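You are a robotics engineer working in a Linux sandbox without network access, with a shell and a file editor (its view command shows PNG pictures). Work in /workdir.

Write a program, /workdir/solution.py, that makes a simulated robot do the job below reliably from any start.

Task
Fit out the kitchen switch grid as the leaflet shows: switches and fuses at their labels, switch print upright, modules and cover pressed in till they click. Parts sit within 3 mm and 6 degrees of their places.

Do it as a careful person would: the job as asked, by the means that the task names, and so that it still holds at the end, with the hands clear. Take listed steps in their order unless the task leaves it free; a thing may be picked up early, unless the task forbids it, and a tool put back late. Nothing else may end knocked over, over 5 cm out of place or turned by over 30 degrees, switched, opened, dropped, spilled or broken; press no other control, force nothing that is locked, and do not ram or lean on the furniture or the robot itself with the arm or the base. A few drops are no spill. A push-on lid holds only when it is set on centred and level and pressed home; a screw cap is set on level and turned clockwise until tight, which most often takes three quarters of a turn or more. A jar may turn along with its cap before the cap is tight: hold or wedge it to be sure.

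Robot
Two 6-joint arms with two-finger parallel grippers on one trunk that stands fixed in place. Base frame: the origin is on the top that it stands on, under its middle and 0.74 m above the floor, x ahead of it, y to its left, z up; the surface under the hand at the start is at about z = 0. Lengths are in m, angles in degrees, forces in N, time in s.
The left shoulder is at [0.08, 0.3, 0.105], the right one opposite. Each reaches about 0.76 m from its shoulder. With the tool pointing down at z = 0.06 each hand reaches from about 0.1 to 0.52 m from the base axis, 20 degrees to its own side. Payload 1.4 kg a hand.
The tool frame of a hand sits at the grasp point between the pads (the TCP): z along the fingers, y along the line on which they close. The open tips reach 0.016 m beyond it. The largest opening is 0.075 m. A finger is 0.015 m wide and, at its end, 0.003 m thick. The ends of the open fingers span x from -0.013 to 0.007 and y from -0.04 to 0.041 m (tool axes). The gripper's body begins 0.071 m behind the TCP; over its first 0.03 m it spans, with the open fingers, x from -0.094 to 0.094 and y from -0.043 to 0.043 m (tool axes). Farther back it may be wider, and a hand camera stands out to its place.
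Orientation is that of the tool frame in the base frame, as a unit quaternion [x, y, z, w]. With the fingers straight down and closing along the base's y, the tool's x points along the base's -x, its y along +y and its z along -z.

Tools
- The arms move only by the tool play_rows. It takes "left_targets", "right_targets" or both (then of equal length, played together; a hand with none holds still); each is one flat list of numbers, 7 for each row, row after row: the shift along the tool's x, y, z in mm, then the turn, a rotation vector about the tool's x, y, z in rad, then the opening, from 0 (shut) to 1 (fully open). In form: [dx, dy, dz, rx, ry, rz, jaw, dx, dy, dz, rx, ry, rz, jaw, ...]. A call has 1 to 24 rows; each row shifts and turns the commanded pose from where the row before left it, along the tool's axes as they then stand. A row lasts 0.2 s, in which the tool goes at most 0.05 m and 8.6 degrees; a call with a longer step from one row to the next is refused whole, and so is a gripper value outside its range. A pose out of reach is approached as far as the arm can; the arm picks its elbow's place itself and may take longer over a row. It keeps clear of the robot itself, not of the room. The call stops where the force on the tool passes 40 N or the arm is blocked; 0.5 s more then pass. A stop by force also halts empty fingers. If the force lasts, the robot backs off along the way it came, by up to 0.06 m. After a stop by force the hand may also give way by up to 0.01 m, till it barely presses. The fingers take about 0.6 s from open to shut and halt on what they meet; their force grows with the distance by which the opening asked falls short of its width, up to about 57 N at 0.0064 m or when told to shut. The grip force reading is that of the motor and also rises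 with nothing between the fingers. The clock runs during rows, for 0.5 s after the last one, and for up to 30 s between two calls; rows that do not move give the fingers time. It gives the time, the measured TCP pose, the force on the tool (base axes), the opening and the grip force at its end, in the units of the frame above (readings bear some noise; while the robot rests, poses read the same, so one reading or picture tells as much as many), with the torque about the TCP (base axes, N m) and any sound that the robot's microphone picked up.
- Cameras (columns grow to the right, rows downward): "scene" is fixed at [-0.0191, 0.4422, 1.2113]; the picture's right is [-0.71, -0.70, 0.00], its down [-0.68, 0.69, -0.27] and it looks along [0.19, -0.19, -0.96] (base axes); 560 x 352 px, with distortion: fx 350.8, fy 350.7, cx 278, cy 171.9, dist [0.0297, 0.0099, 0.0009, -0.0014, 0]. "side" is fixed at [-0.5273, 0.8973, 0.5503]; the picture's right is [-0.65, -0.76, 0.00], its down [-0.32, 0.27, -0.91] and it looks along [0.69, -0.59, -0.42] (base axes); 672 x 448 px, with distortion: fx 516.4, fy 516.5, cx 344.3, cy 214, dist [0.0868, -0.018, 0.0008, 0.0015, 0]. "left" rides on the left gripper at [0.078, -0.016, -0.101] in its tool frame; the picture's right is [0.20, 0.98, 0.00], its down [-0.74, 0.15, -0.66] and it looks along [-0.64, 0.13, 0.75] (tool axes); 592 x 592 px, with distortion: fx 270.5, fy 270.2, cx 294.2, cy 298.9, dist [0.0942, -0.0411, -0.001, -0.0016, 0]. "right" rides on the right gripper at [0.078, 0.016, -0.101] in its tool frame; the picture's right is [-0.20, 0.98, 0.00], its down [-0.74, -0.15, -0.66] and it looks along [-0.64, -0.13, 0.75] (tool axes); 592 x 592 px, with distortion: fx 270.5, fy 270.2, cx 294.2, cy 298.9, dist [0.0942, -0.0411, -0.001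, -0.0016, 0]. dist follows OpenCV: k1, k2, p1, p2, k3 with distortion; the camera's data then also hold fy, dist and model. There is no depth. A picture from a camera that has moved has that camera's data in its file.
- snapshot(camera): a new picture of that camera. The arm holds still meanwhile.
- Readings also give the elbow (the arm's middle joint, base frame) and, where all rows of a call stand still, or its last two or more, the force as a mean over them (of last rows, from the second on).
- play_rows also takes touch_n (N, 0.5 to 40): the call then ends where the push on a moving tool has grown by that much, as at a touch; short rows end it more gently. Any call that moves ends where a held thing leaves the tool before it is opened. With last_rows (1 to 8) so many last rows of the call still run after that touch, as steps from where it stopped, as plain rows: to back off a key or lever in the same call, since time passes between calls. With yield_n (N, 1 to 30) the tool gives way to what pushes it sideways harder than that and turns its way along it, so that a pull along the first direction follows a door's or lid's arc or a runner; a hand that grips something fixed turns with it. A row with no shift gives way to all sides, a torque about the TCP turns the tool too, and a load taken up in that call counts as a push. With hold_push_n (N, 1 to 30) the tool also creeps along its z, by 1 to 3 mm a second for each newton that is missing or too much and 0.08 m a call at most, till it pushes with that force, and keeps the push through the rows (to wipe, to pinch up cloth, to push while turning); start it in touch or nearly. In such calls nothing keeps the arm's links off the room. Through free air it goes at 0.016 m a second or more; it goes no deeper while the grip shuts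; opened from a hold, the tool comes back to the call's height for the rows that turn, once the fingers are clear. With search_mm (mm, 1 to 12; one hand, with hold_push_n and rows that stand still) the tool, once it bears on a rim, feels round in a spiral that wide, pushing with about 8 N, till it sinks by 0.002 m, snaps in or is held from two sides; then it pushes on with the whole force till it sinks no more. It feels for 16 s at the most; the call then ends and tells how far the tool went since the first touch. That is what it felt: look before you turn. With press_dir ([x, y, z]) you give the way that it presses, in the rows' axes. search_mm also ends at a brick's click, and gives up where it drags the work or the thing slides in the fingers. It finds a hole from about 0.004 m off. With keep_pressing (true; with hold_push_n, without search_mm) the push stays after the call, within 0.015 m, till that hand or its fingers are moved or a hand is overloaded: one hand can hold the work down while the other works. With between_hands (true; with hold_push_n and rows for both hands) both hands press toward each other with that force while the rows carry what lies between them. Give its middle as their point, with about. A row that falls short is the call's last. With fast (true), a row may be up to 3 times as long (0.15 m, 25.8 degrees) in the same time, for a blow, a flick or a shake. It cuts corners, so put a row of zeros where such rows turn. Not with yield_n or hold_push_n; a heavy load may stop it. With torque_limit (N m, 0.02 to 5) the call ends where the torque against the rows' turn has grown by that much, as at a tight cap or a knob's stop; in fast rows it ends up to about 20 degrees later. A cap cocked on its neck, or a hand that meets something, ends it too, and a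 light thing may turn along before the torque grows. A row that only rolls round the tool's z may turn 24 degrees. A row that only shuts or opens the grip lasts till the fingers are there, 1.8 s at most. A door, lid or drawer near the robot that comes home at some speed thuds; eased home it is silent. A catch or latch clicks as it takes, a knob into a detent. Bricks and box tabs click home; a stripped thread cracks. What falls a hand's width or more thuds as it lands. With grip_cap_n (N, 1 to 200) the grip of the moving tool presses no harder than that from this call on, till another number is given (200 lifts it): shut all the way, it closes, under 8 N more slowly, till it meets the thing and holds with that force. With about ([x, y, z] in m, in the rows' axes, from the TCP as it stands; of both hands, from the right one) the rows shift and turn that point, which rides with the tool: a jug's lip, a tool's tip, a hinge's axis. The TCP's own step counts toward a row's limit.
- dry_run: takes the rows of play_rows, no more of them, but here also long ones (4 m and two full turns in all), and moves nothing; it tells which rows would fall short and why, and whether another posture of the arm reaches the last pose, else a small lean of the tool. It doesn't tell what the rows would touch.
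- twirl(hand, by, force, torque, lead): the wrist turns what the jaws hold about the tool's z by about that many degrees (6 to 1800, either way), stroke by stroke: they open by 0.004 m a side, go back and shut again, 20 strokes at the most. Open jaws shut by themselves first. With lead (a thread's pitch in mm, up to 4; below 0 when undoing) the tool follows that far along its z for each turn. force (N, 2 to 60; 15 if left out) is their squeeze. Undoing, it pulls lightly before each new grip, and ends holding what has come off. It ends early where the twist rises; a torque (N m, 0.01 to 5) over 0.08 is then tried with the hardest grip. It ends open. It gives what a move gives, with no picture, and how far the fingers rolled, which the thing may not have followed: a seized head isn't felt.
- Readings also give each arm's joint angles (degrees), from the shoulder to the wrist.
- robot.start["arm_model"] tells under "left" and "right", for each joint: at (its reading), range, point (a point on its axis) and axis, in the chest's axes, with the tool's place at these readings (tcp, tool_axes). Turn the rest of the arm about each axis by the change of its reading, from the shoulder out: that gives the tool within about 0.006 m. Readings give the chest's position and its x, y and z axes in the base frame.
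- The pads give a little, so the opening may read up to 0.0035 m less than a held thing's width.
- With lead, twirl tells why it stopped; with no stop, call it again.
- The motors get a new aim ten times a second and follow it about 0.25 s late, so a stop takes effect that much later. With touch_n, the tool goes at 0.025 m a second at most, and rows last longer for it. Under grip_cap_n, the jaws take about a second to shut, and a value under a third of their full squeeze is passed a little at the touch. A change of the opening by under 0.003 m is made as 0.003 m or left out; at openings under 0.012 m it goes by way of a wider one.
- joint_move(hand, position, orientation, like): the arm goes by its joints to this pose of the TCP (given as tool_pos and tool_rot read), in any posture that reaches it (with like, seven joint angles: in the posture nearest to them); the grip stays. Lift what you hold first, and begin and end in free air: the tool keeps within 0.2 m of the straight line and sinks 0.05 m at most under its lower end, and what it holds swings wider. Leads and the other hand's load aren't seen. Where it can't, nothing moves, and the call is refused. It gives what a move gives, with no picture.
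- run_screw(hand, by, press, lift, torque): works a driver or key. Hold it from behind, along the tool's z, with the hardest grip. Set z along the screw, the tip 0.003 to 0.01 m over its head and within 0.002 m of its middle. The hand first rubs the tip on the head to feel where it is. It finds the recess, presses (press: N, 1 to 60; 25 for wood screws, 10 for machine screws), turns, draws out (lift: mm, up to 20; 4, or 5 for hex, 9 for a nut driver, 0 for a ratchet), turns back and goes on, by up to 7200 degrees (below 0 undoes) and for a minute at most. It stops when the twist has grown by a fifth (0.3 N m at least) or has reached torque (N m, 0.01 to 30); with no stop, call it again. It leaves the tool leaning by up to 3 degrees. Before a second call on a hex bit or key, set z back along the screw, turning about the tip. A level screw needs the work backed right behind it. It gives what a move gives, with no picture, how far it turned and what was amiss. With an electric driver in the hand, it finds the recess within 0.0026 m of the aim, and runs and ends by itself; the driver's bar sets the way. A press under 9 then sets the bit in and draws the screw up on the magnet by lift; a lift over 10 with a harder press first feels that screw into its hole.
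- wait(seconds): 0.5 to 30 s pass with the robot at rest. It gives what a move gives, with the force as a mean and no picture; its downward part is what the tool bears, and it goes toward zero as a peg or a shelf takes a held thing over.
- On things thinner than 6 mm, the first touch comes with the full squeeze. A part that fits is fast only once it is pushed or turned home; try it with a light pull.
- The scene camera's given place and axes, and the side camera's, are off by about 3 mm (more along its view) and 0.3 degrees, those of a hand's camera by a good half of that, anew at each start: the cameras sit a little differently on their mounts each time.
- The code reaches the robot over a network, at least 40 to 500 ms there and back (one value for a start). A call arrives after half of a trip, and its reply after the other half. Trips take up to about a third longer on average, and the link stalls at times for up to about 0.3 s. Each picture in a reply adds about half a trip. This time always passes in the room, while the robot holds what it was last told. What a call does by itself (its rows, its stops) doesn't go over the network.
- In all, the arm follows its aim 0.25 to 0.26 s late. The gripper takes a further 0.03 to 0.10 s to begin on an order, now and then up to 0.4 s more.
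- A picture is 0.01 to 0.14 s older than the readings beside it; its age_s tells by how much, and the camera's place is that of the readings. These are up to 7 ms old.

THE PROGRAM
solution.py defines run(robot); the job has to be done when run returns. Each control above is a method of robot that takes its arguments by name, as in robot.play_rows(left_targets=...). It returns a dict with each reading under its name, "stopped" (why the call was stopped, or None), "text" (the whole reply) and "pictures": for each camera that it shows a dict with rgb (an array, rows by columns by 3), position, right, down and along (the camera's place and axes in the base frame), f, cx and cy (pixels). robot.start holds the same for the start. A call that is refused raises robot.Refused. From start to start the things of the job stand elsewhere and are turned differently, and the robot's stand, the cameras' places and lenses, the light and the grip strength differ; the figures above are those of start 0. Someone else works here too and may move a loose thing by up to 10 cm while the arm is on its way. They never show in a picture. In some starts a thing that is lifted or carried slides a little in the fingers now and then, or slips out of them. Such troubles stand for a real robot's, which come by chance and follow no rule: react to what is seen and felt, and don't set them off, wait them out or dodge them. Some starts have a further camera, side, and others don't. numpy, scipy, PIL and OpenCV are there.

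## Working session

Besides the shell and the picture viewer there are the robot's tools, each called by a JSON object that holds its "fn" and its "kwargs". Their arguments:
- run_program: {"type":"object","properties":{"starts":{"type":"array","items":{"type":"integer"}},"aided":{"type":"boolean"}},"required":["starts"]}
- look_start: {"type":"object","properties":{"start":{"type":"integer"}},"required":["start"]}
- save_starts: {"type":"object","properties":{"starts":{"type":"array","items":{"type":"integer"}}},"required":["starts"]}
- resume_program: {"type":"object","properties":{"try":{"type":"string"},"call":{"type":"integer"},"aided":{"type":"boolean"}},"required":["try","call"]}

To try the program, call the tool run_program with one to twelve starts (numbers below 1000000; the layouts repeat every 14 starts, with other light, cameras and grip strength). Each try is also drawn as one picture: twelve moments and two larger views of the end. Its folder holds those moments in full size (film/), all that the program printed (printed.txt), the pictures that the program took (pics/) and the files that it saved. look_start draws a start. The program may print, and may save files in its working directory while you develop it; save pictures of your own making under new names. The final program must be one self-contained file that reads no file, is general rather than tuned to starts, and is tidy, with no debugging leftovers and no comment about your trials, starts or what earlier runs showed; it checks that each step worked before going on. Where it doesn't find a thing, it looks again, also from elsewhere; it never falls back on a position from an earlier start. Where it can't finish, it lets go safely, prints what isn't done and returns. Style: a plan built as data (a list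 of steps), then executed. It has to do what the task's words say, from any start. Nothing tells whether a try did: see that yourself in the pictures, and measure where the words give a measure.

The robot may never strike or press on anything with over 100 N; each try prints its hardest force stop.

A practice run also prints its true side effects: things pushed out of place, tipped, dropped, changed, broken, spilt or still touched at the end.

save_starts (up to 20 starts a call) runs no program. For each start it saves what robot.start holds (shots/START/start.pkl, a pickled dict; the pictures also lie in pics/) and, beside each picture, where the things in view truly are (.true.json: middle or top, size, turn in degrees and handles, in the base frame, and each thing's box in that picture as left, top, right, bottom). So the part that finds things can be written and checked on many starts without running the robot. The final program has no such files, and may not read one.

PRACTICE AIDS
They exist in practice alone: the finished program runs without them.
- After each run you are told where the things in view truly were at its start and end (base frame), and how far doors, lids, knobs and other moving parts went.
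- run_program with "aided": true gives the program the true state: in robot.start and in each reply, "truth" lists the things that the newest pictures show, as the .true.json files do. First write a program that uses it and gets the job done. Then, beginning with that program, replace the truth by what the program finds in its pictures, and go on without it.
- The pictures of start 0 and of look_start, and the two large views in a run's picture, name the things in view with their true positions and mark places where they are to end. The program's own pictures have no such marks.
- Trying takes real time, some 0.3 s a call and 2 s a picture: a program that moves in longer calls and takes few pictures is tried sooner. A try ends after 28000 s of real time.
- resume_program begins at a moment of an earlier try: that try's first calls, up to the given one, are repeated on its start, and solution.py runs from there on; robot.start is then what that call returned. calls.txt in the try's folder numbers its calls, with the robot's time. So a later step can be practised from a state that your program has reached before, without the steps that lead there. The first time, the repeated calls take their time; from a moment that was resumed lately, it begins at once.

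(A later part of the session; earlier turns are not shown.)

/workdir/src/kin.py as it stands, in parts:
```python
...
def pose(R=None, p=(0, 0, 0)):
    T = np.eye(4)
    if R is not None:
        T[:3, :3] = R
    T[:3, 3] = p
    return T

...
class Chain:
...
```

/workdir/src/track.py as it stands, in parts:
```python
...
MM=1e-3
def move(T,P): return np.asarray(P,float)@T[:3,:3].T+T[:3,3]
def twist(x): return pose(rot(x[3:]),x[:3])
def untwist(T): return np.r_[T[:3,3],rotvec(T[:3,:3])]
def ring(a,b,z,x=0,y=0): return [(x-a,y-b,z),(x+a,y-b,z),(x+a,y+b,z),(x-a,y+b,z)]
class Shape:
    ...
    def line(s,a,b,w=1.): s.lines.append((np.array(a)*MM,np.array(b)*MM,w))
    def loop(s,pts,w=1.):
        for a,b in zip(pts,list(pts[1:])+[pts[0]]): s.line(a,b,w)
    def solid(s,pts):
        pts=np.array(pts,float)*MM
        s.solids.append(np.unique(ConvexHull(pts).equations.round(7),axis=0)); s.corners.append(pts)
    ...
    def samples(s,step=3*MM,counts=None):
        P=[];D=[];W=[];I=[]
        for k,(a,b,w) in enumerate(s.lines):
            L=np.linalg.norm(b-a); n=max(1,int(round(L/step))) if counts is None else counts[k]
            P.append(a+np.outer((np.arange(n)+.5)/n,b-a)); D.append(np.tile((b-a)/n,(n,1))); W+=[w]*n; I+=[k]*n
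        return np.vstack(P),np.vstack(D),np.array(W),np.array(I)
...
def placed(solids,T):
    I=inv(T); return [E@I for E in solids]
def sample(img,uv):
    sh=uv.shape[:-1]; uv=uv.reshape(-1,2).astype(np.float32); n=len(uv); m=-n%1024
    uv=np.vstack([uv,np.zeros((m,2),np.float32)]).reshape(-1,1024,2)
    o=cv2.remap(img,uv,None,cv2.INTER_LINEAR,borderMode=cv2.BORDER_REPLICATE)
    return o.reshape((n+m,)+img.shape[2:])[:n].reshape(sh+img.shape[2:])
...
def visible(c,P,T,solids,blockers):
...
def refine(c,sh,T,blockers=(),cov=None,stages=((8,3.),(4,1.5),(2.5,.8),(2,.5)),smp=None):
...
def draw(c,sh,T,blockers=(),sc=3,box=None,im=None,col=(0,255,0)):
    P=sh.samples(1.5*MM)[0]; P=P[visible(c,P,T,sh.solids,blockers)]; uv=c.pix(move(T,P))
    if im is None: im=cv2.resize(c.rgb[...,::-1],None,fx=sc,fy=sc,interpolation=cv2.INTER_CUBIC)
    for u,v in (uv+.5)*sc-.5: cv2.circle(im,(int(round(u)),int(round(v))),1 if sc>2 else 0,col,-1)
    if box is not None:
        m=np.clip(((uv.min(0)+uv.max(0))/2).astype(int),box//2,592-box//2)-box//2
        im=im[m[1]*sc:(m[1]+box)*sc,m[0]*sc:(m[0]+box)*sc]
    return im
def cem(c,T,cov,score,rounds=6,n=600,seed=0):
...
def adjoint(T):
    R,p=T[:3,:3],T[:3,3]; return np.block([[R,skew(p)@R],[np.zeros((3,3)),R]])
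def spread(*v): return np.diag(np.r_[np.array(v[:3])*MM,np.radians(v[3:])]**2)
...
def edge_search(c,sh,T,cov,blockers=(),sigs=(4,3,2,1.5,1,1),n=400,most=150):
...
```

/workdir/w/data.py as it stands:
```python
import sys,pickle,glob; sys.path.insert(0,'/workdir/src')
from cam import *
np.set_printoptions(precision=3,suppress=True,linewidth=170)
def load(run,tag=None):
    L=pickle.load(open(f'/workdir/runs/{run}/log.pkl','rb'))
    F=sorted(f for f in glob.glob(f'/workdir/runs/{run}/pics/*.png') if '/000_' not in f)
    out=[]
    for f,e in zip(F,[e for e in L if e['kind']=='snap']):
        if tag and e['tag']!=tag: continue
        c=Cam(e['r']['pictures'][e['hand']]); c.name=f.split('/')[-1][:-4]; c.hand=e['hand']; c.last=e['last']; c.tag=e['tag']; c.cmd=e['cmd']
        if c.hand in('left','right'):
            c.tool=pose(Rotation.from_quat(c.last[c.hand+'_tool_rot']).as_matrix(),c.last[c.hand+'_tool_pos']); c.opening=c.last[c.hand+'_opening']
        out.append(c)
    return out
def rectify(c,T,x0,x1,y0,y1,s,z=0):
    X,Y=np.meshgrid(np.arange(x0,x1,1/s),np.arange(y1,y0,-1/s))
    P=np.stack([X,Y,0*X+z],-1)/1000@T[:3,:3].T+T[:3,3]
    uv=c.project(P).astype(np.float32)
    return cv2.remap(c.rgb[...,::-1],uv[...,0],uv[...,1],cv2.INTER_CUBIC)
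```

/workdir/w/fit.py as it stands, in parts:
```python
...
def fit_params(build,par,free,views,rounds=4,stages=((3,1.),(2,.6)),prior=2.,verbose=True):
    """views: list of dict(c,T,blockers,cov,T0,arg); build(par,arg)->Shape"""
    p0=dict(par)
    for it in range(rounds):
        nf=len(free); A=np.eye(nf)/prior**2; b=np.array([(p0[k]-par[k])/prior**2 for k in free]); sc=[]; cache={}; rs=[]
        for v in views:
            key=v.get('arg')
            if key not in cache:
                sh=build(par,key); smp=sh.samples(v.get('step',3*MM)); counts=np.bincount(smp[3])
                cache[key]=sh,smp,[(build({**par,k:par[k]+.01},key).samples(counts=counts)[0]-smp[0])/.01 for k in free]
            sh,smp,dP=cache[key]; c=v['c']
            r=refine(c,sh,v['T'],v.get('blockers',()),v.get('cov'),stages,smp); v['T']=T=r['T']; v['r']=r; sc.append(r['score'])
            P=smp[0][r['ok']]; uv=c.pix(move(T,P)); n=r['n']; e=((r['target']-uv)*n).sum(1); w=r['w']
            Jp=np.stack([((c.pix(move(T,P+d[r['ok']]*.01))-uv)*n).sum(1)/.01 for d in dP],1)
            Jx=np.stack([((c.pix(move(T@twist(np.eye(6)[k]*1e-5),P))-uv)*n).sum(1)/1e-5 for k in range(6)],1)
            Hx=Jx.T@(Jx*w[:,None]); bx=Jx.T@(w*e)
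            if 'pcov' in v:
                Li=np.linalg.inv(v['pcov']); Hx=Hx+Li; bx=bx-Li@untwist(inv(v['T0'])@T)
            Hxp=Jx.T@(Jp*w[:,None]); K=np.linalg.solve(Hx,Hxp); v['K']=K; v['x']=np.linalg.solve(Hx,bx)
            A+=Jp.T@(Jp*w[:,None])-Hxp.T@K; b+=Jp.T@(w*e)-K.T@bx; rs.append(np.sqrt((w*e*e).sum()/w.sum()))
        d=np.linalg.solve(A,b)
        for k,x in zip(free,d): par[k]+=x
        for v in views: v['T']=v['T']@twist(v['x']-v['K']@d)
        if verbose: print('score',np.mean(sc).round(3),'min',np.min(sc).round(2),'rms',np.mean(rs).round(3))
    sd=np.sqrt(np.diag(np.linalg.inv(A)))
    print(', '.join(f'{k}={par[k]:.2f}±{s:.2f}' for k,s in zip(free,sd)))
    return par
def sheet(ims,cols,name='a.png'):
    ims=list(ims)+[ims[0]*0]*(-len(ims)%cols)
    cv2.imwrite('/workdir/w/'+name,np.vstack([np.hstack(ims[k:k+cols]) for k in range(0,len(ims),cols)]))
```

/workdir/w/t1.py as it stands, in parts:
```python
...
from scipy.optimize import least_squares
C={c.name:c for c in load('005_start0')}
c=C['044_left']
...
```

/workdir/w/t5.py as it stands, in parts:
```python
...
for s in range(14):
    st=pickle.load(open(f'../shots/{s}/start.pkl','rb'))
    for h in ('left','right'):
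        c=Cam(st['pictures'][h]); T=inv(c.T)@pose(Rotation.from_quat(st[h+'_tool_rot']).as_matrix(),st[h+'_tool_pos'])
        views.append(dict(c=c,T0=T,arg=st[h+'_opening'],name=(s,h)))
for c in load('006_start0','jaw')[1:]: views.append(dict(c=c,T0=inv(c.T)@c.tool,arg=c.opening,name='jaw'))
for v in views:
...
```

View /workdir/w/a.png

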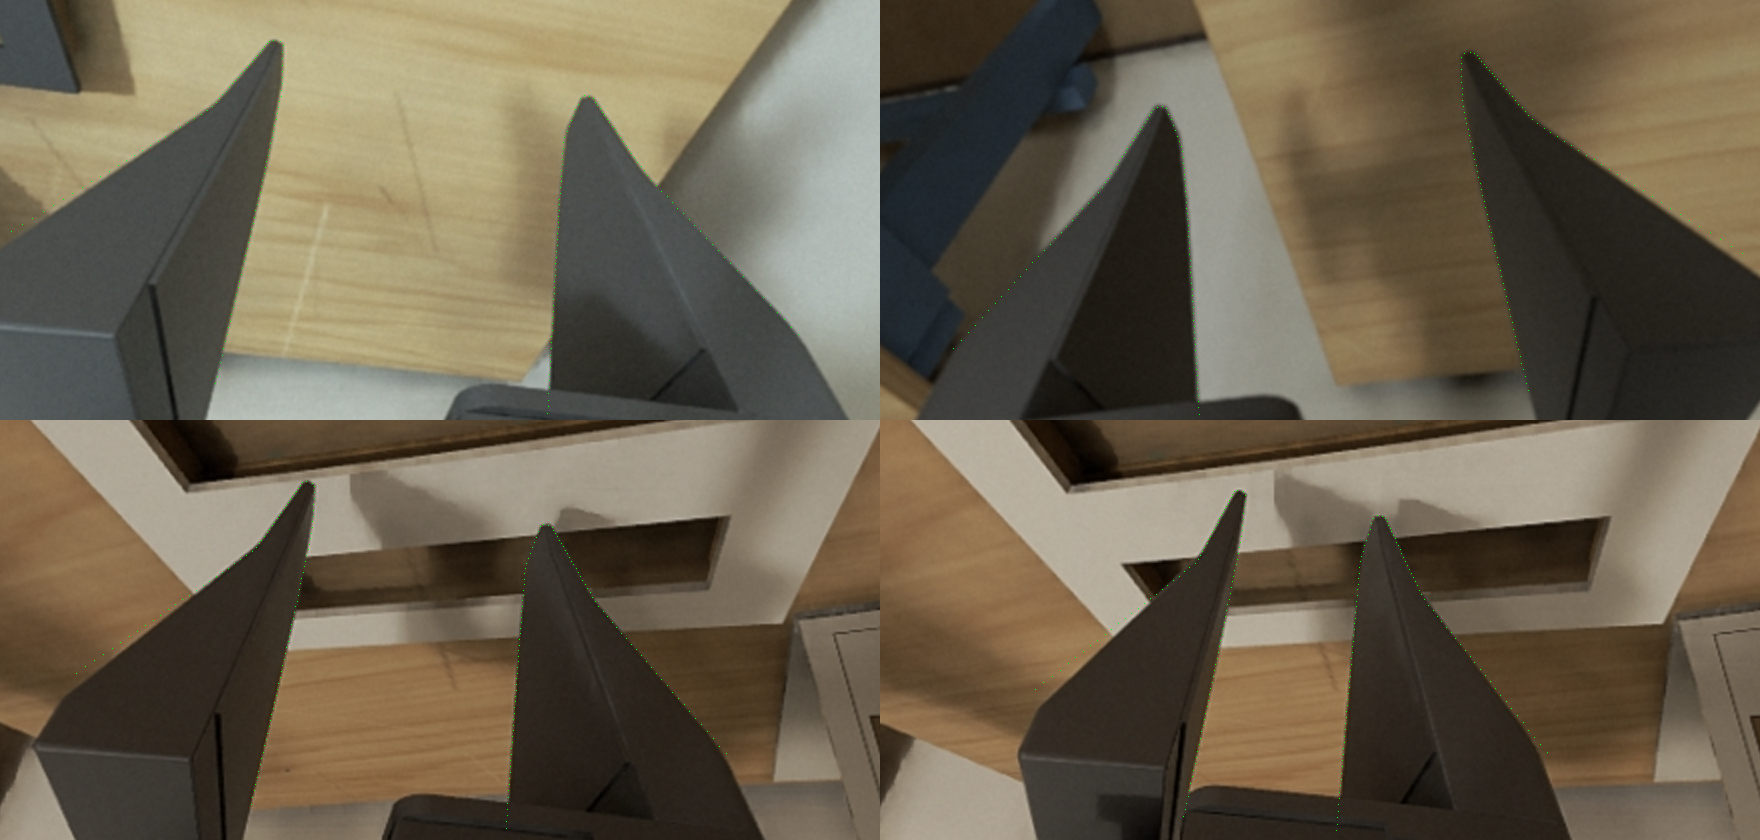

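```bash
cd /workdir/w; cat > t6.py <<'EOF'
from fit import *
base=dict(xt=6.9,yt=2.0,zt=13.7,xk=8.6,yk=6.4,zk=-16.8,xs=5,ys=18,yf=-.5,xg=-5.3,yg=-1,zg=10.8,xh=-51,yh=1.4)
par={k+s:v for k,v in base.items() for s in 'AB'}
def build(p,o):
    s=Shape()
    for sg,n in ((1,'B'),(-1,'A')):
        globals().update({k[:-1]:v for k,v in p.items() if k[-1]==n})
        f=lambda x,y,z:(x,sg*(y+o*500),z)
        s.line(f(xt,yt,zt),f(xk,yk,zk)); s.line(f(xk,yk,zk),f(xs,ys,-38))
        s.line(f(xt,yf,zt),f(xt,yt,zt),3); s.line(f(xt,yf,zt),f(xg,yg,zg)); s.line(f(xg,yg,zg),f(xh,yh,-40))
    return s
F=np.diag([1,-1,1,1.])
J=load('006_start0','jaw')[1:]
T0=np.mean([inv(c.T)@c.tool for c in J],0)
views=[]
for c in J: 
    T=T0@twist(np.array([-4.3,.3,2.6,0,0,0])*1e-3); views.append(dict(c=c,T0=T,T=T,arg=c.opening,name='jaw',pcov=spread(.02,.15,.02,.01,.01,.01),cov=spread(.02,.1,.02,.01,.01,.01),step=1.5*MM))
for k in range(3): fit_params(build,par,list(par),views,4,((6,3),(4,2)) if k==0 else ((3,1),(2,.6)),4,k==2)
V=[]
for s in range(14):
    st=pickle.load(open(f'../shots/{s}/start.pkl','rb'))
    for h in ('left','right'):
        p=dict(st['pictures'][h]); c=Cam(p); T=inv(c.T)@pose(Rotation.from_quat(st[h+'_tool_rot']).as_matrix(),st[h+'_tool_pos'])
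        if h=='right':
            p['rgb']=p['rgb'][:,::-1].copy(); p['cx']=591-p['cx']; p['dist']=p['dist']*[1,1,1,-1,1]; c=Cam(p); T=np.diag([-1,1,1,1.])@T@F
        v=dict(c=c,T0=T,arg=st[h+'_opening'],name=(s,h),pcov=spread(3,3,3,.2,.2,.2),cov=spread(3,3,3,.1,.1,.1),step=1.5*MM)
        v['T'],_=edge_search(c,build(par,v['arg']),T,spread(3,2,3,.1,.1,.1)); V.append(v)
fit_params(build,par,list(par),views+V,6,((3,1),(2,.6)),2)
E=np.array([untwist(inv(v['T0'])@v['T']) for v in V])*1000; print(E.mean(0),E.std(0))
m=E.mean(0)
print({k:round(float(v+(m[0] if k[0]=='x' else m[2] if k[0]=='z' else m[1]*(1 if k[-1]=='B' else -1))),1) for k,v in par.items()})
print([round(v['r']['score'],2) for v in views+V])
EOF
python3 t6.py
```

```text
xtA=6.54±1.89, xtB=6.69±1.87, ytA=2.26±0.77, ytB=2.69±1.32, ztA=14.58±2.92, ztB=14.05±2.88, xkA=7.23±2.02, xkB=7.80±2.13, ykA=7.51±1.14, ykB=7.45±1.95, zkA=-14.67±2.93, zkB=-15.72±3.24, xsA=5.20±2.38, xsB=5.63±2.34, ysA=18.87±1.71, ysB=19.19±2.61, yfA=-0.20±0.79, yfB=-0.26±1.28, xgA=-5.97±3.23, xgB=-6.33±2.93, ygA=-0.99±0.39, ygB=-0.48±0.91, zgA=10.63±3.26, zgB=12.87±3.10, xhA=-51.45±3.38, xhB=-52.32±3.46, yhA=1.79±0.43, yhB=1.86±0.90
xtA=5.37±1.05, xtB=6.19±1.21, ytA=2.51±0.28, ytB=3.03±0.72, ztA=16.16±1.65, ztB=14.92±1.88, xkA=5.69±0.95, xkB=5.93±1.13, ykA=7.39±0.41, ykB=8.38±0.86, zkA=-11.50±1.52, zkB=-12.92±1.83, xsA=5.52±1.02, xsB=5.80±1.25, ysA=18.57±0.72, ysB=18.97±1.40, yfA=-0.26±0.26, yfB=0.12±0.67, xgA=-7.56±1.89, xgB=-7.37±1.44, ygA=-0.97±0.16, ygB=0.14±0.49, zgA=8.43±1.96, zgB=14.74±1.65, xhA=-51.02±2.08, xhB=-54.42±2.29, yhA=1.77±0.20, yhB=2.31±0.54
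score 0.719 min 0.66 rms 0.326
score 0.72 min 0.66 rms 0.325
score 0.721 min 0.66 rms 0.323
score 0.721 min 0.66 rms 0.324
xtA=5.22±1.04, xtB=6.09±1.22, ytA=2.55±0.28, ytB=3.12±0.72, ztA=16.41±1.63, ztB=15.07±1.91, xkA=5.54±0.95, xkB=5.37±1.14, ykA=7.33±0.41, ykB=8.66±0.87, zkA=-11.02±1.53, zkB=-12.03±1.84, xsA=5.73±1.01, xsB=5.89±1.23, ysA=18.41±0.71, ysB=18.87±1.37, yfA=-0.31±0.25, yfB=0.19±0.68, xgA=-8.83±1.94, xgB=-7.52±1.44, ygA=-0.92±0.16, ygB=0.23±0.49, zgA=6.90±2.02, zgB=15.15±1.66, xhA=-50.71±2.08, xhB=-55.08±2.30, yhA=1.77±0.20, yhB=2.47±0.55
score 0.732 min 0.66 rms 0.32
score 0.758 min 0.66 rms 0.262
score 0.759 min 0.65 rms 0.261
score 0.759 min 0.65 rms 0.261
score 0.759 min 0.65 rms 0.26
score 0.759 min 0.65 rms 0.26
xtA=5.49±0.58, xtB=5.30±0.61, ytA=2.68±0.19, ytB=3.47±0.46, ztA=15.84±0.94, ztB=16.19±0.99, xkA=5.93±0.56, xkB=5.31±0.61, ykA=7.33±0.24, ykB=8.31±0.51, zkA=-11.66±0.77, zkB=-10.82±0.89, xsA=5.80±0.61, xsB=6.07±0.63, ysA=18.37±0.50, ysB=18.65±0.80, yfA=-0.37±0.17, yfB=0.41±0.43, xgA=-9.44±0.84, xgB=-7.04±0.70, ygA=-0.90±0.14, ygB=0.15±0.35, zgA=6.60±0.95, zgB=14.88±0.93, xhA=-51.35±1.29, xhB=-54.66±1.30, yhA=1.77±0.17, yhB=2.37±0.37
[ 0.519 -0.067  0.068  0.103 -0.081 -0.16 ] [1.704 1.135 1.747 1.508 0.572 0.861]
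{'xtA': 6.0, 'xtB': 5.8, 'ytA': 2.7, 'ytB': 3.4, 'ztA': 15.9, 'ztB': 16.3, 'xkA': 6.5, 'xkB': 5.8, 'ykA': 7.4, 'ykB': 8.2, 'zkA': -11.6, 'zkB': -10.8, 'xsA': 6.3, 'xsB': 6.6, 'ysA': 18.4, 'ysB': 18.6, 'yfA': -0.3, 'yfB': 0.3, 'xgA': -8.9, 'xgB': -6.5, 'ygA': -0.8, 'ygB': 0.1, 'zgA': 6.7, 'zgB': 14.9, 'xhA': -50.8, 'xhB': -54.1, 'yhA': 1.8, 'yhB': 2.3}
[np.float64(0.65), np.float64(0.68), np.float64(0.73), np.float64(0.75), np.float64(0.76), np.float64(0.79), np.float64(0.81), np.float64(0.79), np.float64(0.8), np.float64(0.76), np.float64(0.8), np.float64(0.72), np.float64(0.75), np.float64(0.76), np.float64(0.74), np.float64(0.81), np.float64(0.74), np.float64(0.78), np.float64(0.71), np.float64(0.73), np.float64(0.76), np.float64(0.76), np.float64(0.75), np.float64(0.7), np.float64(0.81), np.float64(0.79), np.float64(0.79), np.float64(0.77), np.float64(0.78), np.float64(0.74), np.float64(0.8), np.float64(0.77), np.float64(0.77)]
```

```bash
cd /workdir/w; cat > models.py <<'EOF'
from fit import *
def fingers(o):
    s=Shape()
    for sg in (1,-1):
        f=lambda x,y,z:(x,sg*(y+o*500),z)
        tip=[f(5.9,0,16),f(5.9,3,16),f(-6.4,3,15.3),f(-6.4,0,15.3)]
        knee=[f(6.2,1,-11.3),f(6.2,7.7,-11.3),f(-28.6,7.7,-11.3),f(-28.6,1,-11.3)]
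        root=[f(6.8,2.6,-58),f(6.8,26.5,-58),f(-67.5,26.5,-58),f(-67.5,2.6,-58)]
        s.solid(tip+knee); s.solid(knee+root)
        s.line(tip[0],tip[1],3); s.line(tip[0],tip[3]); s.line(tip[1],knee[1]); s.line(knee[1],f(6.5,18.5,-38)); s.line(tip[3],f(-52.5,2.1,-40))
    s.solid(ring(40,90,-56,-25)+ring(40,90,-150,-25))
    return s
def mount(c):
    T0=inv(c.T)@c.tool; sh=fingers(c.opening); sh.solids=[]
    T,_=edge_search(c,sh,T0,spread(3,2,3,.1,.1,.1))
    return refine(c,sh,T,cov=spread(3,3,3,.1,.1,.1),smp=sh.samples(1.5*MM),stages=((3,1),(2,.6)))
GRID=dict(gx=100,gy=69.6,px=26,ry=34,sx=11,sy=19.2,ch=1.2,cd=1.2,lx=78.6,ly=10.5,lm=.4,lz=.2,lg=.8,gh=24,bx=122,by=92,bt=10,rx=89,rr=3.7)
def grid(p=GRID,arg=None):
    globals().update(p); s=Shape()
    s.loop(ring(gx,gy,0)); s.loop(ring(gx,gy,-gh),.3); s.loop(ring(bx,by,-gh),.3); s.loop(ring(bx,by,-gh-bt),.3)
    s.solid(ring(bx,by,-gh)+ring(bx,by,-gh-bt))
    for a,b in zip(ring(gx,gy,0),ring(gx,gy,-gh)): s.line(a,b,.5)
    def wall(x0,x1,y0,y1):
        a,b,x,y=(x1-x0)/2,(y1-y0)/2,(x0+x1)/2,(y0+y1)/2
        s.solid(ring(a-ch,b-ch,0,x,y)+ring(a,b,-cd,x,y)+ring(a,b,-gh,x,y))
    for y0,y1 in ((-gy,-ry-sy),(sy-ry,ry-sy),(ry+sy,gy)): wall(-gx,gx,y0,y1)
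    xs=[-gx]+[(k-2.5)*px+d for k in range(6) for d in (-sx,sx)]+[gx]
    for x0,x1 in zip(xs[::2],xs[1::2]): wall(x0,x1,-gy,gy)
    s.solid(ring(gx,gy,-3)+ring(gx,gy,-gh))
    for k in range(6):
        x=(k-2.5)*px
        for y in (ry,-ry): s.loop(ring(sx,sy,-cd,x,y),.7); s.loop(ring(sx+ch,sy+ch,0,x,y),.3)
        s.loop(ring(px/2-lg,(ly-lm)/2,lz,x,(ly+lm)/2))
    s.line((-lx,-ly,lz),(lx,-ly,lz))
    for x in (-lx,lx): s.line((x,-ly,lz),(x,0,lz))
    a=np.arange(8)*np.pi/4
    for x in (-rx,rx):
        for y in (-ry,ry): s.loop([(x+rr*1.04*np.cos(t),y+rr*1.04*np.sin(t),0) for t in a])
    return s
def colour_search(c,P,col,T,cov,blockers=(),sigs=(6,4,3,2,1.5,1)):
    ok=visible(c,P,T,[],blockers); P,col=P[ok],col[ok]; col=col-col.mean(0); col/=np.linalg.norm(col)
    def score(R,t,k):
        if k==0 or sigs[k]!=sigs[k-1]: score.im=feat(cv2.GaussianBlur(c.rgb.astype(np.float32),(0,0),sigs[k]))
        v=sample(score.im,c.pix(P@R.transpose(0,2,1)+t[:,None])); v-=v.mean(1,keepdims=True)
        return (v*col).sum((1,2))/np.sqrt((v*v).sum((1,2)))
    return cem(c,T,cov,score,len(sigs))
def feat(rgb):
    l=np.log(np.asarray(rgb,np.float32)+10); m=l.mean(-1,keepdims=True); return (l-m)*2+m*.6
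LAB=[(135,35,30),(38,38,34),(105,100,98),(165,130,25),(60,105,60),(65,80,130)]
def grid_colours():
    P=[];C=[]
    for k in range(6):
        x=(k-2.5)*26
        for dx in (-9,-4,4,9):
            for y in (3,8): P.append((x+dx,y,0)); C.append(np.array(LAB[k])*.8+30)
            P.append((x+dx,-5,0)); C.append((160,150,130))
        for sg in (1,-1):
            for dx in (-6,6):
                for y in (21,34,47): P.append((x+dx,sg*y,0)); C.append((25,22,18))
            for y in (59,65): P.append((x,sg*y,0)); C.append((100,90,75))
            P.append((x,sg*77,0)); C.append((130,95,58))
    for sg in (1,-1):
        for y in range(-60,61,20):
            for x in (83,95): P.append((sg*x,y,0)); C.append((100,90,75))
            P.append((sg*107,y,0)); C.append((130,95,58))
    return np.array(P)*MM,feat(C)
EOF
cat > t7.py <<'EOF'
from models import *
import time
J=load('006_start0','jaw')
for c in J[1:]:
    r=mount(c); print(untwist(inv(c.tool)@c.T@r['T'])*1000,r['score'])
Tct=r['T']
C=load('006_start0','grid')+load('005_start0','grid')
G=pose(rot([0,0,-np.pi/2]),[.26,.30,.035]); views=[]; P,col=grid_colours(); sh=grid()
for c in C:
    t=time.time()
    T0=inv(c.T)@G; A=adjoint(inv(T0)@Tct); cov=A@spread(7,7,7,2.5,2.5,2.5)@A.T
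    bl=placed(fingers(c.opening).solids,Tct)
    T,s=colour_search(c,P,col,T0,cov,bl); t1=time.time()
    T,s2=edge_search(c,sh,T,A@spread(2,2,3,1.5,1.5,1)@A.T,bl,sigs=(3,2,1.5,1,1))
    r=refine(c,sh,T,bl); views.append(dict(c=c,T=r['T'],blockers=bl,r=r))
    print(f"{s:.2f} {s2:.2f} {r['score']:.2f}",end=' | ')
print(t1-t,time.time()-t1)
good=[v for v in views if v['r']['score']>.3]
par=dict(GRID); free=[k for k in par if k!='px']
fit_params(grid,par,[k for k in free],good,3,((6,3),(3,1.5)),5)
fit_params(grid,par,free,good,5)
pickle.dump((par,Tct,[(v['c'].name,v['c'].last,v['c'].T,v['c'].tool,v['c'].cmd,v['T'],v['r']['H'],v['r']['score']) for v in good]),open('gridviews.pkl','wb'))
sheet([draw(v['c'],grid(par),v['T'],v['blockers'],sc=2)[:800,150:1050] for v in (views[5],views[31])],2)
EOF
python3 t7.py
```

```text
[-6.658  1.272  5.639 -2.275  3.623 -3.146] 0.5359561047377916
[-5.017  0.645  3.287  0.602  1.492  4.058] 0.7078177006776742
[-5.002  0.514  3.009  0.356 -0.877  1.212] 0.7343702422064584
[-5.199  0.528  3.471 -0.509  1.369 -0.274] 0.7177538157977351
[-5.087  0.771  3.287 -1.     2.248  1.644] 0.7287480499942257
0.90 0.66 0.59 | 0.92 0.82 0.67 | 0.91 0.75 0.60 | 0.87 0.82 0.61 | 0.92 0.80 0.63 | 0.91 0.79 0.66 | 0.93 0.77 0.62 | 0.91 0.74 0.56 | 0.93 0.81 0.63 | 0.94 0.74 0.61 | 0.91 0.81 0.62 | 0.89 0.78 0.62 | 0.91 0.78 0.64 | 0.93 0.77 0.66 | 0.92 0.75 0.64 | 0.94 0.76 0.61 | 0.84 0.79 0.64 | 0.91 0.68 0.59 | 0.93 0.74 0.61 | 0.89 0.77 0.64 | 0.92 0.78 0.61 | 0.94 0.75 0.63 | 0.93 0.77 0.66 | 0.91 0.76 0.62 | 0.92 0.78 0.62 | 0.91 0.80 0.65 | 0.87 0.73 0.60 | 0.87 0.83 0.63 | 0.87 0.82 0.66 | 0.86 0.83 0.66 | 0.91 0.70 0.55 | 0.91 0.79 0.65 | 0.92 0.80 0.65 | 0.94 0.82 0.67 | 0.92 0.75 0.61 | 0.89 0.72 0.62 | 0.91 0.78 0.62 | 0.94 0.74 0.62 | 0.92 0.79 0.63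 | 0.92 0.75 0.60 | 0.94 0.80 0.64 | 0.92 0.80 0.63 | 0.91 0.79 0.61 | 0.88 0.68 0.59 | 0.79 0.76 0.61 | 0.91 0.83 0.64 | 0.91 0.77 0.62 | 0.10125923156738281 0.18994784355163574
score 0.613 min 0.53 rms 0.541
score 0.646 min 0.53 rms 0.464
score 0.635 min 0.53 rms 0.459
gx=100.04±0.06, gy=70.09±0.06, ry=34.03±0.03, sx=11.10±0.02, sy=19.48±0.03, ch=0.70±0.03, cd=1.60±0.08, lx=78.03±0.13, ly=10.45±0.03, lm=0.39±0.04, lz=0.41±0.10, lg=0.85±0.05, gh=27.24±0.24, bx=123.64±0.14, by=92.51±0.13, bt=6.74±1.69, rx=89.00±0.09, rr=3.79±0.06
score 0.639 min 0.53 rms 0.376
score 0.677 min 0.59 rms 0.301
score 0.684 min 0.61 rms 0.285
score 0.685 min 0.61 rms 0.283
score 0.687 min 0.61 rms 0.281
gx=99.99±0.02, gy=70.01±0.02, ry=34.02±0.01, sx=10.93±0.01, sy=19.41±0.01, ch=1.12±0.01, cd=1.66±0.03, lx=78.05±0.05, ly=10.51±0.01, lm=0.41±0.02, lz=0.25±0.04, lg=0.94±0.02, gh=29.30±0.12, bx=124.36±0.06, by=92.72±0.06, bt=3.30±0.76, rx=88.97±0.04, rr=3.88±0.02
```

View /workdir/w/a.png

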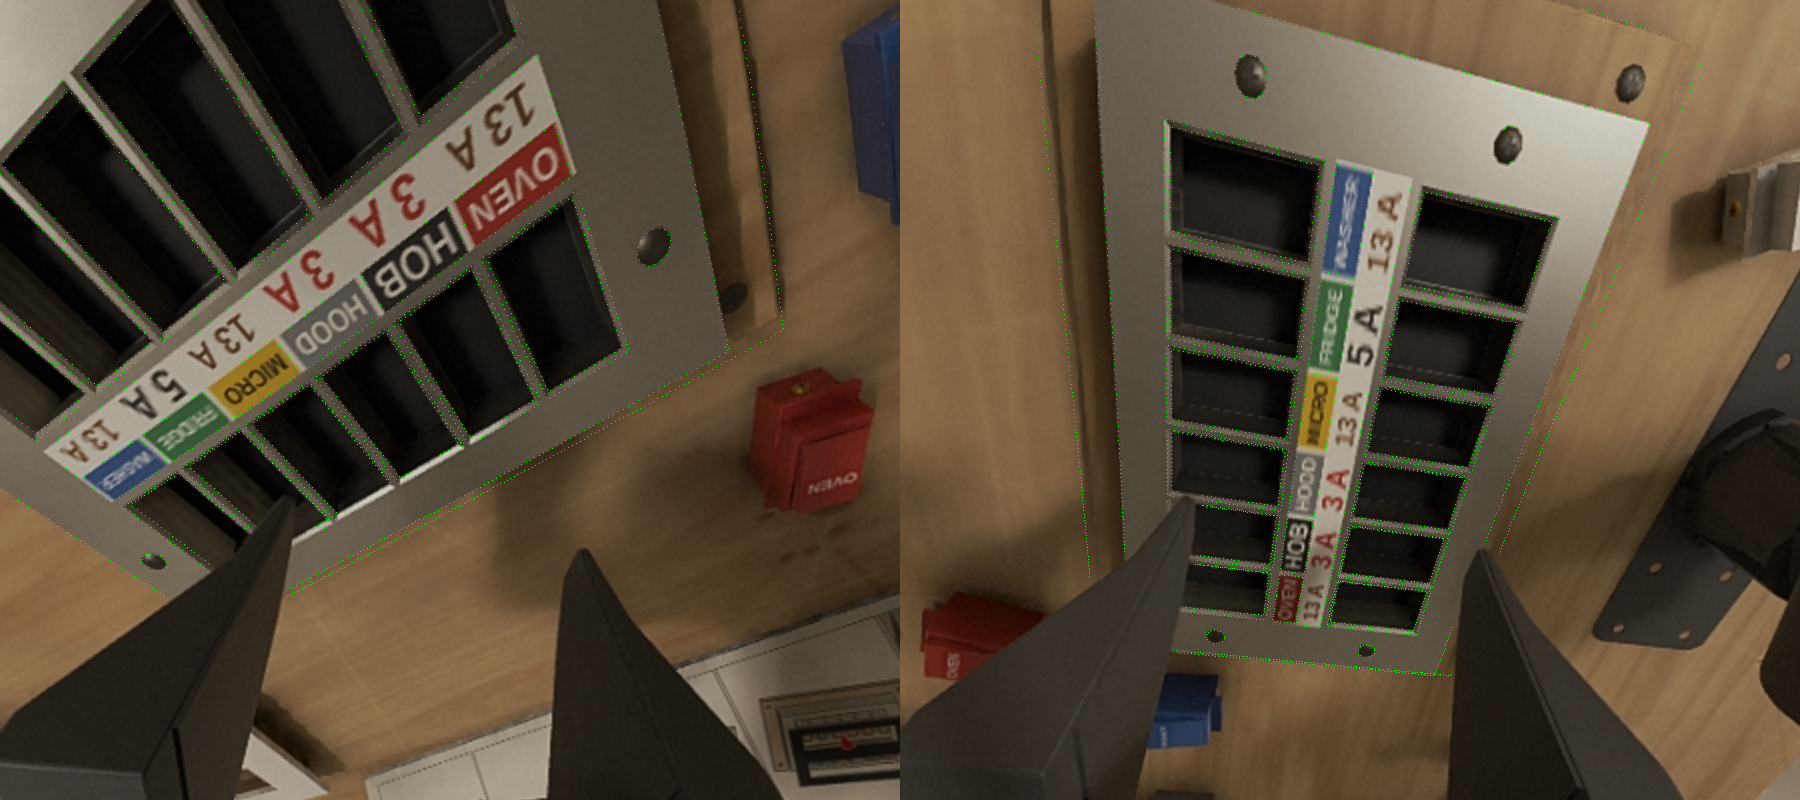

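```bash
cd /workdir/w; cat > t8.py <<'EOF'
from models import *
from scipy.optimize import least_squares
par,Tct,V=pickle.load(open('gridviews.pkl','rb')); V=V[:40]
st=pickle.load(open('../shots/0/start.pkl','rb')); ch=Chain(st,'left')
M=np.mean([inv(v[3])@v[2] for v in V],0); M[:3,:3]=Rotation.from_matrix(M[:3,:3]).as_matrix()
Q=[];QC=[]
for v in V:
    q,_=ch.ik(v[2]@inv(M),np.radians(v[1]['left_joint angles'])[ch.use]); Q.append(q); QC.append(ch.ik(v[4],q)[0])
Q=np.array(Q);QC=np.array(QC)
def grav(q):
    T,J,A,P=ch.fk(q,True); g=np.array([0,0,-9.81])
    ms=[(1,(P[1]+P[2])/2,1.2),(2,(P[2]+P[3])/2,1.0),(3,P[4],.45),(4,P[5],.4),(5,move(T,[0.005,0,-.1]),.7)]
    return np.array([sum(A[j]@np.cross(p-P[j],m*g) for l,p,m in ms if l>=j) for j in range(6)])
TG=np.array([grav(q) for q in Q])
print(TG.mean(0),TG.std(0))
def G(x): return pose(rot([x[4],x[5],0])@rot([0,0,x[3]-np.pi/2]),x[:3])
def run(name,feats,sig,mountsig=(.3,.3,.3,.15,.15,.15),show=False):
    # feats: (n,6,k) per-joint features
    def parts(x):
        dq=np.einsum('njk,k->nj',feats,x[12:]); return [untwist(inv(ch.fk(q+d)@twist(x[6:12]))@G(x)@inv(v[5])@Tct) for q,d,v in zip(Q,dq,V)]
    def res(x):
        return np.r_[(np.array(parts(x))/np.r_[[.5e-3]*3,[np.radians(.2)]*3]).ravel(),x[12:]/sig,x[6:12]/np.sqrt(np.diag(spread(*mountsig))),x[4:6]/1e-4]
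    x=np.r_[.26,.3,.04,np.zeros(9+feats.shape[2])]
    r=least_squares(res,x,x_scale=.01); E=np.array(parts(r.x))*[1e3,1e3,1e3,57.3,57.3,57.3]
    print(name,'rms',E.std(0),'grid',r.x[:4],'mount',r.x[6:12]*[1e3,1e3,1e3,57.3,57.3,57.3]); print('    ',np.degrees(r.x[12:]))
    if show:
        D=np.array([ch.ik(G(r.x)@inv(v[5])@Tct@inv(twist(r.x[6:12])),q)[0]-q for q,v in zip(Q,V)])
        return D,D-np.einsum('njk,k->nj',feats,r.x[12:])
n=len(Q); I=np.tile(np.eye(6),(n,1,1)); dg=lambda X:I*X[:,:,None]
run('none',I[:,:,:0],1)
run('offs',I,.1)
run('offs+grav',np.concatenate([I,dg(TG)],2),.1)
run('offs+grav+gain',np.concatenate([I,dg(TG),dg(Q-Q.mean(0))],2),.1)
dQ=np.sign(Q-np.r_[Q[:1],Q[:-1]])
run('offs+grav+dir',np.concatenate([I,dg(TG),dg(dQ)],2),.1)
run('offs+grav+mount',np.concatenate([I,dg(TG)],2),.1,(5,5,5,3,3,3))
D,R=run('offs+grav+dir+sg',np.concatenate([I,dg(TG),dg(dQ),dg(np.tanh(TG/.05))],2),.1,show=True)
for i in range(n): print(np.degrees(Q[i]).round(0),np.degrees(D[i]).round(2),TG[i][1:].round(2),dQ[i].astype(int))
EOF
python3 t8.py
```

```text
[ 0.     4.667  4.978 -0.058  0.058  0.001] [0.    1.552 0.285 0.273 0.204 0.046]
none rms [1.777 1.187 1.823 1.459 1.364 0.34 ] grid [ 0.266  0.301  0.046 -0.006] mount [-1.778 -1.613 -2.31   1.757 -0.785 -0.843]
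     []
offs rms [0.636 0.641 0.494 0.16  0.182 0.18 ] grid [ 0.272  0.297  0.049 -0.012] mount [-0.21   0.081 -1.27   0.084  0.129 -0.016]
     [-0.    -0.377 -0.857 -0.831 -2.014  0.535]
offs+grav rms [0.471 0.441 0.402 0.141 0.171 0.173] grid [ 0.272  0.297  0.046 -0.012] mount [ 0.072  0.011 -0.362  0.093  0.242 -0.002]
     [ 0.    -0.756  0.198 -1.291 -2.007  0.544  0.     0.044 -0.093  0.775  0.446 -0.279]
offs+grav+gain rms [0.47  0.413 0.401 0.14  0.162 0.136] grid [ 0.272  0.297  0.047 -0.012] mount [-0.185  0.032 -0.225  0.092  0.173 -0.007]
     [ 0.     0.407 -1.141 -1.022 -2.009  0.549 -0.    -0.17   0.093  0.397  0.213  0.122 -0.242  1.414 -0.131 -0.485 -0.205 -0.078]
offs+grav+dir rms [0.333 0.294 0.394 0.138 0.167 0.083] grid [ 0.272  0.297  0.047 -0.011] mount [-0.098  0.049 -0.383  0.096  0.224 -0.01 ]
     [-0.    -0.521 -0.273 -1.272 -2.002  0.572  0.     0.023 -0.03   0.619  0.402 -0.268 -0.119  0.022 -0.007 -0.043 -0.045 -0.039]
offs+grav+mount rms [0.452 0.438 0.408 0.139 0.166 0.174] grid [ 0.271  0.297  0.047 -0.012] mount [-0.103 -0.06  -1.572  0.094  0.23  -0.107]
     [-0.    -0.78   0.398 -1.342 -2.003  0.451  0.     0.043 -0.116  0.685  0.333 -0.453]
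offs+grav+dir+sg rms [0.345 0.283 0.394 0.135 0.164 0.083] grid [ 0.272  0.297  0.047 -0.011] mount [-0.112  0.064 -0.396  0.097  0.221 -0.013]
     [-0.    -0.249 -0.134 -1.274 -2.004  0.575  0.     0.021 -0.033  0.53   0.156  0.151 -0.124  0.025 -0.004 -0.044 -0.048 -0.037 -0.    -0.249 -0.134  0.028  0.06  -0.033]
[ 20. -11. 114.  84. 100.  53.] [ 0.52 -0.5  -0.1  -1.71 -1.48  1.03] [ 3.25  4.84 -0.24  0.16  0.07] [0 0 0 0 0 0]
[-13.  -7. 121.  50.  97.  42.] [ 0.12 -0.52 -0.43 -1.11 -1.87  0.56] [ 4.38  5.39  0.4   0.14 -0.03] [-1  1  1 -1 -1 -1]
[ -7. -15. 125.  57.  87.  49.] [-0.18 -0.41 -0.48 -1.08 -1.77  0.51] [ 3.22  5.4   0.36  0.28 -0.07] [ 1 -1  1  1 -1  1]
[ 28.   9. 106.  83.  96. -61.] [-0.01 -0.03 -0.57 -1.46 -2.11  0.97] [ 5.72  4.44 -0.53 -0.33 -0.08] [ 1  1 -1  1  1 -1]
[ -5.   5. 108.  67.  96.  39.] [ 0.14 -0.43 -0.38 -1.25 -1.97  0.52] [ 5.64  4.89 -0.11  0.14  0.03] [-1 -1  1 -1  1  1]
[  5.   0. 110.  65.  93. -40.] [-0.06 -0.36 -0.45 -1.13 -1.98  0.71] [ 5.13  5.08  0.04 -0.25  0.03] [ 1 -1  1 -1 -1 -1]
[-11. -18. 126.  59.  92.  11.] [ 0.06 -0.5  -0.44 -1.16 -2.02  0.48] [ 2.77  5.26  0.21  0.05 -0.01] [-1 -1  1 -1 -1  1]
[-43. -11. 126.  60.  80.  37.] [-0.14 -0.24 -0.55 -1.13 -2.36  0.33] [ 3.49  5.    0.04  0.3  -0.06] [-1  1 -1  1 -1  1]
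[ 12.  -7. 116.  58.  84.   1.] [-0.1  -0.51 -0.22 -1.31 -1.81  0.6 ] [ 4.29  5.28  0.23  0.07 -0.04] [ 1  1 -1 -1  1 -1]
[  4. -12. 114.  68.  87.  23.] [ 0.24 -0.48 -0.42 -1.19 -1.81  0.54] [ 3.5   5.26  0.19  0.16 -0.04] [-1 -1 -1  1  1  1]
[-19.  15.  92.  76.  89.  12.] [ 0.04 -0.52 -0.3  -1.6  -2.16  0.55] [ 6.9   4.81 -0.26  0.08 -0.  ] [-1  1 -1  1  1 -1]
[-41. -13. 120.  79.  96.  78.] [ 0.27 -0.51 -0.57 -1.19 -1.99  0.62] [ 3.19  5.   -0.07  0.27  0.04] [-1 -1  1  1  1  1]
[  3.  23.  91.  79.  95. -16.] [-0.1  -0.32 -0.44 -1.6  -2.11  0.68] [ 7.61  4.47 -0.53 -0.14  0.01] [ 1  1 -1  1 -1 -1]
[-15. -23. 122.  72. 100.  77.] [ 0.17 -0.32 -0.62 -0.95 -1.97  0.53] [ 2.21  5.43  0.38  0.22 -0.04] [-1 -1  1 -1  1  1]
[ 11.  -4. 108.  64.  96.  21.] [-0.01 -0.57 -0.21 -1.28 -1.74  0.61] [4.77 5.3  0.22 0.05 0.01] [ 1  1 -1 -1 -1 -1]
[ -7.  -0. 107.  84.  79.  44.] [ 0.08 -0.16 -0.7  -1.4  -1.79  0.53] [ 4.67  4.68 -0.39  0.33  0.  ] [-1  1 -1  1 -1  1]
[  -2.  -27.  128.   72.   83. -105.] [-0.17 -0.47 -0.4  -1.14 -2.27  0.67] [ 1.79  5.54  0.48 -0.24  0.05] [ 1 -1  1 -1  1 -1]
[ -0. -16. 122.  83.  91.  93.] [-0.01 -0.48 -0.41 -1.43 -1.74  0.72] [ 2.68  4.99 -0.08  0.32  0.05] [ 1  1 -1  1  1  1]
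[  1. -12. 118.  71. 103.  16.] [-0.11 -0.43 -0.43 -1.2  -2.11  0.61] [ 3.29  5.01 -0.06 -0.04  0.07] [ 1  1 -1 -1  1 -1]
[ 12.   0. 109.  60. 104.  23.] [-0.04 -0.56 -0.23 -1.25 -1.89  0.51] [ 5.25  5.22  0.17 -0.01  0.05] [ 1  1 -1 -1  1  1]
[ -8.   0. 113.  72.  79.  69.] [ 0.01 -0.42 -0.46 -1.33 -1.83  0.45] [ 4.94  4.89 -0.1   0.42  0.01] [-1  1  1  1 -1  1]
[ 17.   5.  97.  71.  79. -36.] [-0.06 -0.17 -0.52 -1.11 -1.81  0.62] [ 5.93  5.18  0.11 -0.08 -0.03] [ 1  1 -1 -1 -1 -1]
[ -2.  19.  91.  80.  84. -20.] [ 0.09 -0.3  -0.49 -1.6  -2.08  0.57] [ 7.26  4.6  -0.44 -0.05 -0.06] [-1  1 -1  1  1  1]
[-33.   2. 113.  79.  88.  58.] [-0.02 -0.39 -0.53 -1.52 -2.14  0.35] [ 4.8   4.56 -0.42  0.29  0.06] [-1 -1  1 -1  1  1]
[-21.  -3. 108.  66.  97.  54.] [-0.18 -0.72 -0.22 -1.26 -2.08  0.51] [ 4.84  5.33  0.26  0.2  -0.02] [ 1 -1 -1 -1  1 -1]
[ 37.   7. 106.  75.  98. -48.] [-0.01 -0.07 -0.39 -1.52 -1.94  0.86] [ 5.68  4.72 -0.29 -0.33 -0.01] [ 1  1 -1  1  1 -1]
[  9.  -4. 119.  69. 103.  28.] [ 0.13 -0.37 -0.47 -1.26 -1.98  0.51] [ 4.17  4.71 -0.27  0.02  0.08] [-1 -1  1 -1  1  1]
[ 19. -10. 119.  72.  80. -99.] [ 0.07 -0.42 -0.38 -1.24 -1.79  0.93] [ 3.81  5.22  0.18 -0.23 -0.  ] [ 1 -1  1  1 -1 -1]
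[ 10.  -0. 116.  72.  88. -64.] [ 0.21 -0.36 -0.49 -1.28 -2.15  0.68] [ 4.73  4.76 -0.2  -0.28 -0.04] [-1  1 -1 -1  1  1]
[ 10. -11. 125.  75.  86. -68.] [ 0.17 -0.42 -0.44 -1.59 -2.    0.77] [ 3.21  4.74 -0.25 -0.26 -0.06] [ 1 -1  1  1 -1 -1]
[ -9.   9. 104.  57.  76. -15.] [ 0.06 -0.48 -0.31 -1.26 -2.01  0.56] [ 6.41  5.16  0.15  0.05 -0.06] [-1  1 -1 -1 -1  1]
[-16.  -7. 114.  80.  86.  72.] [-0.04 -0.43 -0.55 -1.33 -2.    0.37] [ 3.95  4.92 -0.14  0.35  0.03] [-1 -1  1  1  1  1]
[ 7. 15. 93. 80. 81. -3.] [-0.16 -0.24 -0.5  -1.53 -1.79  0.67] [ 6.72  4.66 -0.4   0.08 -0.06] [ 1  1 -1  1 -1 -1]
[ 1.  8. 95. 72. 87. 25.] [ 0.19 -0.41 -0.4  -1.24 -1.85  0.53] [ 6.23  5.08  0.01  0.18 -0.03] [-1 -1  1 -1  1  1]
[-33.  -2. 115.  67.  86.  36.] [-0.   -0.42 -0.43 -1.22 -2.1   0.44] [ 4.63  4.9  -0.1   0.24 -0.02] [-1 -1  1 -1 -1  1]
[ 25. -17. 119.  73. 103.  34.] [ 0.1  -0.23 -0.58 -0.96 -1.81  0.67] [2.72 5.14 0.07 0.05 0.04] [ 1 -1  1  1  1 -1]
[-11.  25.  81.  85. 106.  39.] [ 0.12 -0.33 -0.39 -1.63 -2.02  0.61] [ 8.13  4.66 -0.41  0.04  0.11] [-1  1 -1  1  1  1]
[ 5. 13. 89. 74. 96.  6.] [-0.01 -0.59 -0.12 -1.44 -1.83  0.63] [ 6.87  5.05 -0.02 -0.03  0.04] [ 1 -1  1 -1 -1 -1]
[-17. -16. 128.  66.  89.  47.] [ 0.02 -0.51 -0.45 -1.16 -1.95  0.45] [ 2.79  5.01 -0.    0.26 -0.01] [-1 -1  1 -1 -1  1]
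[  4.   4. 106.  82.  98. -13.] [-0.08 -0.34 -0.5  -1.61 -2.12  0.71] [ 5.1   4.54 -0.5  -0.15  0.03] [ 1  1 -1  1  1 -1]
```

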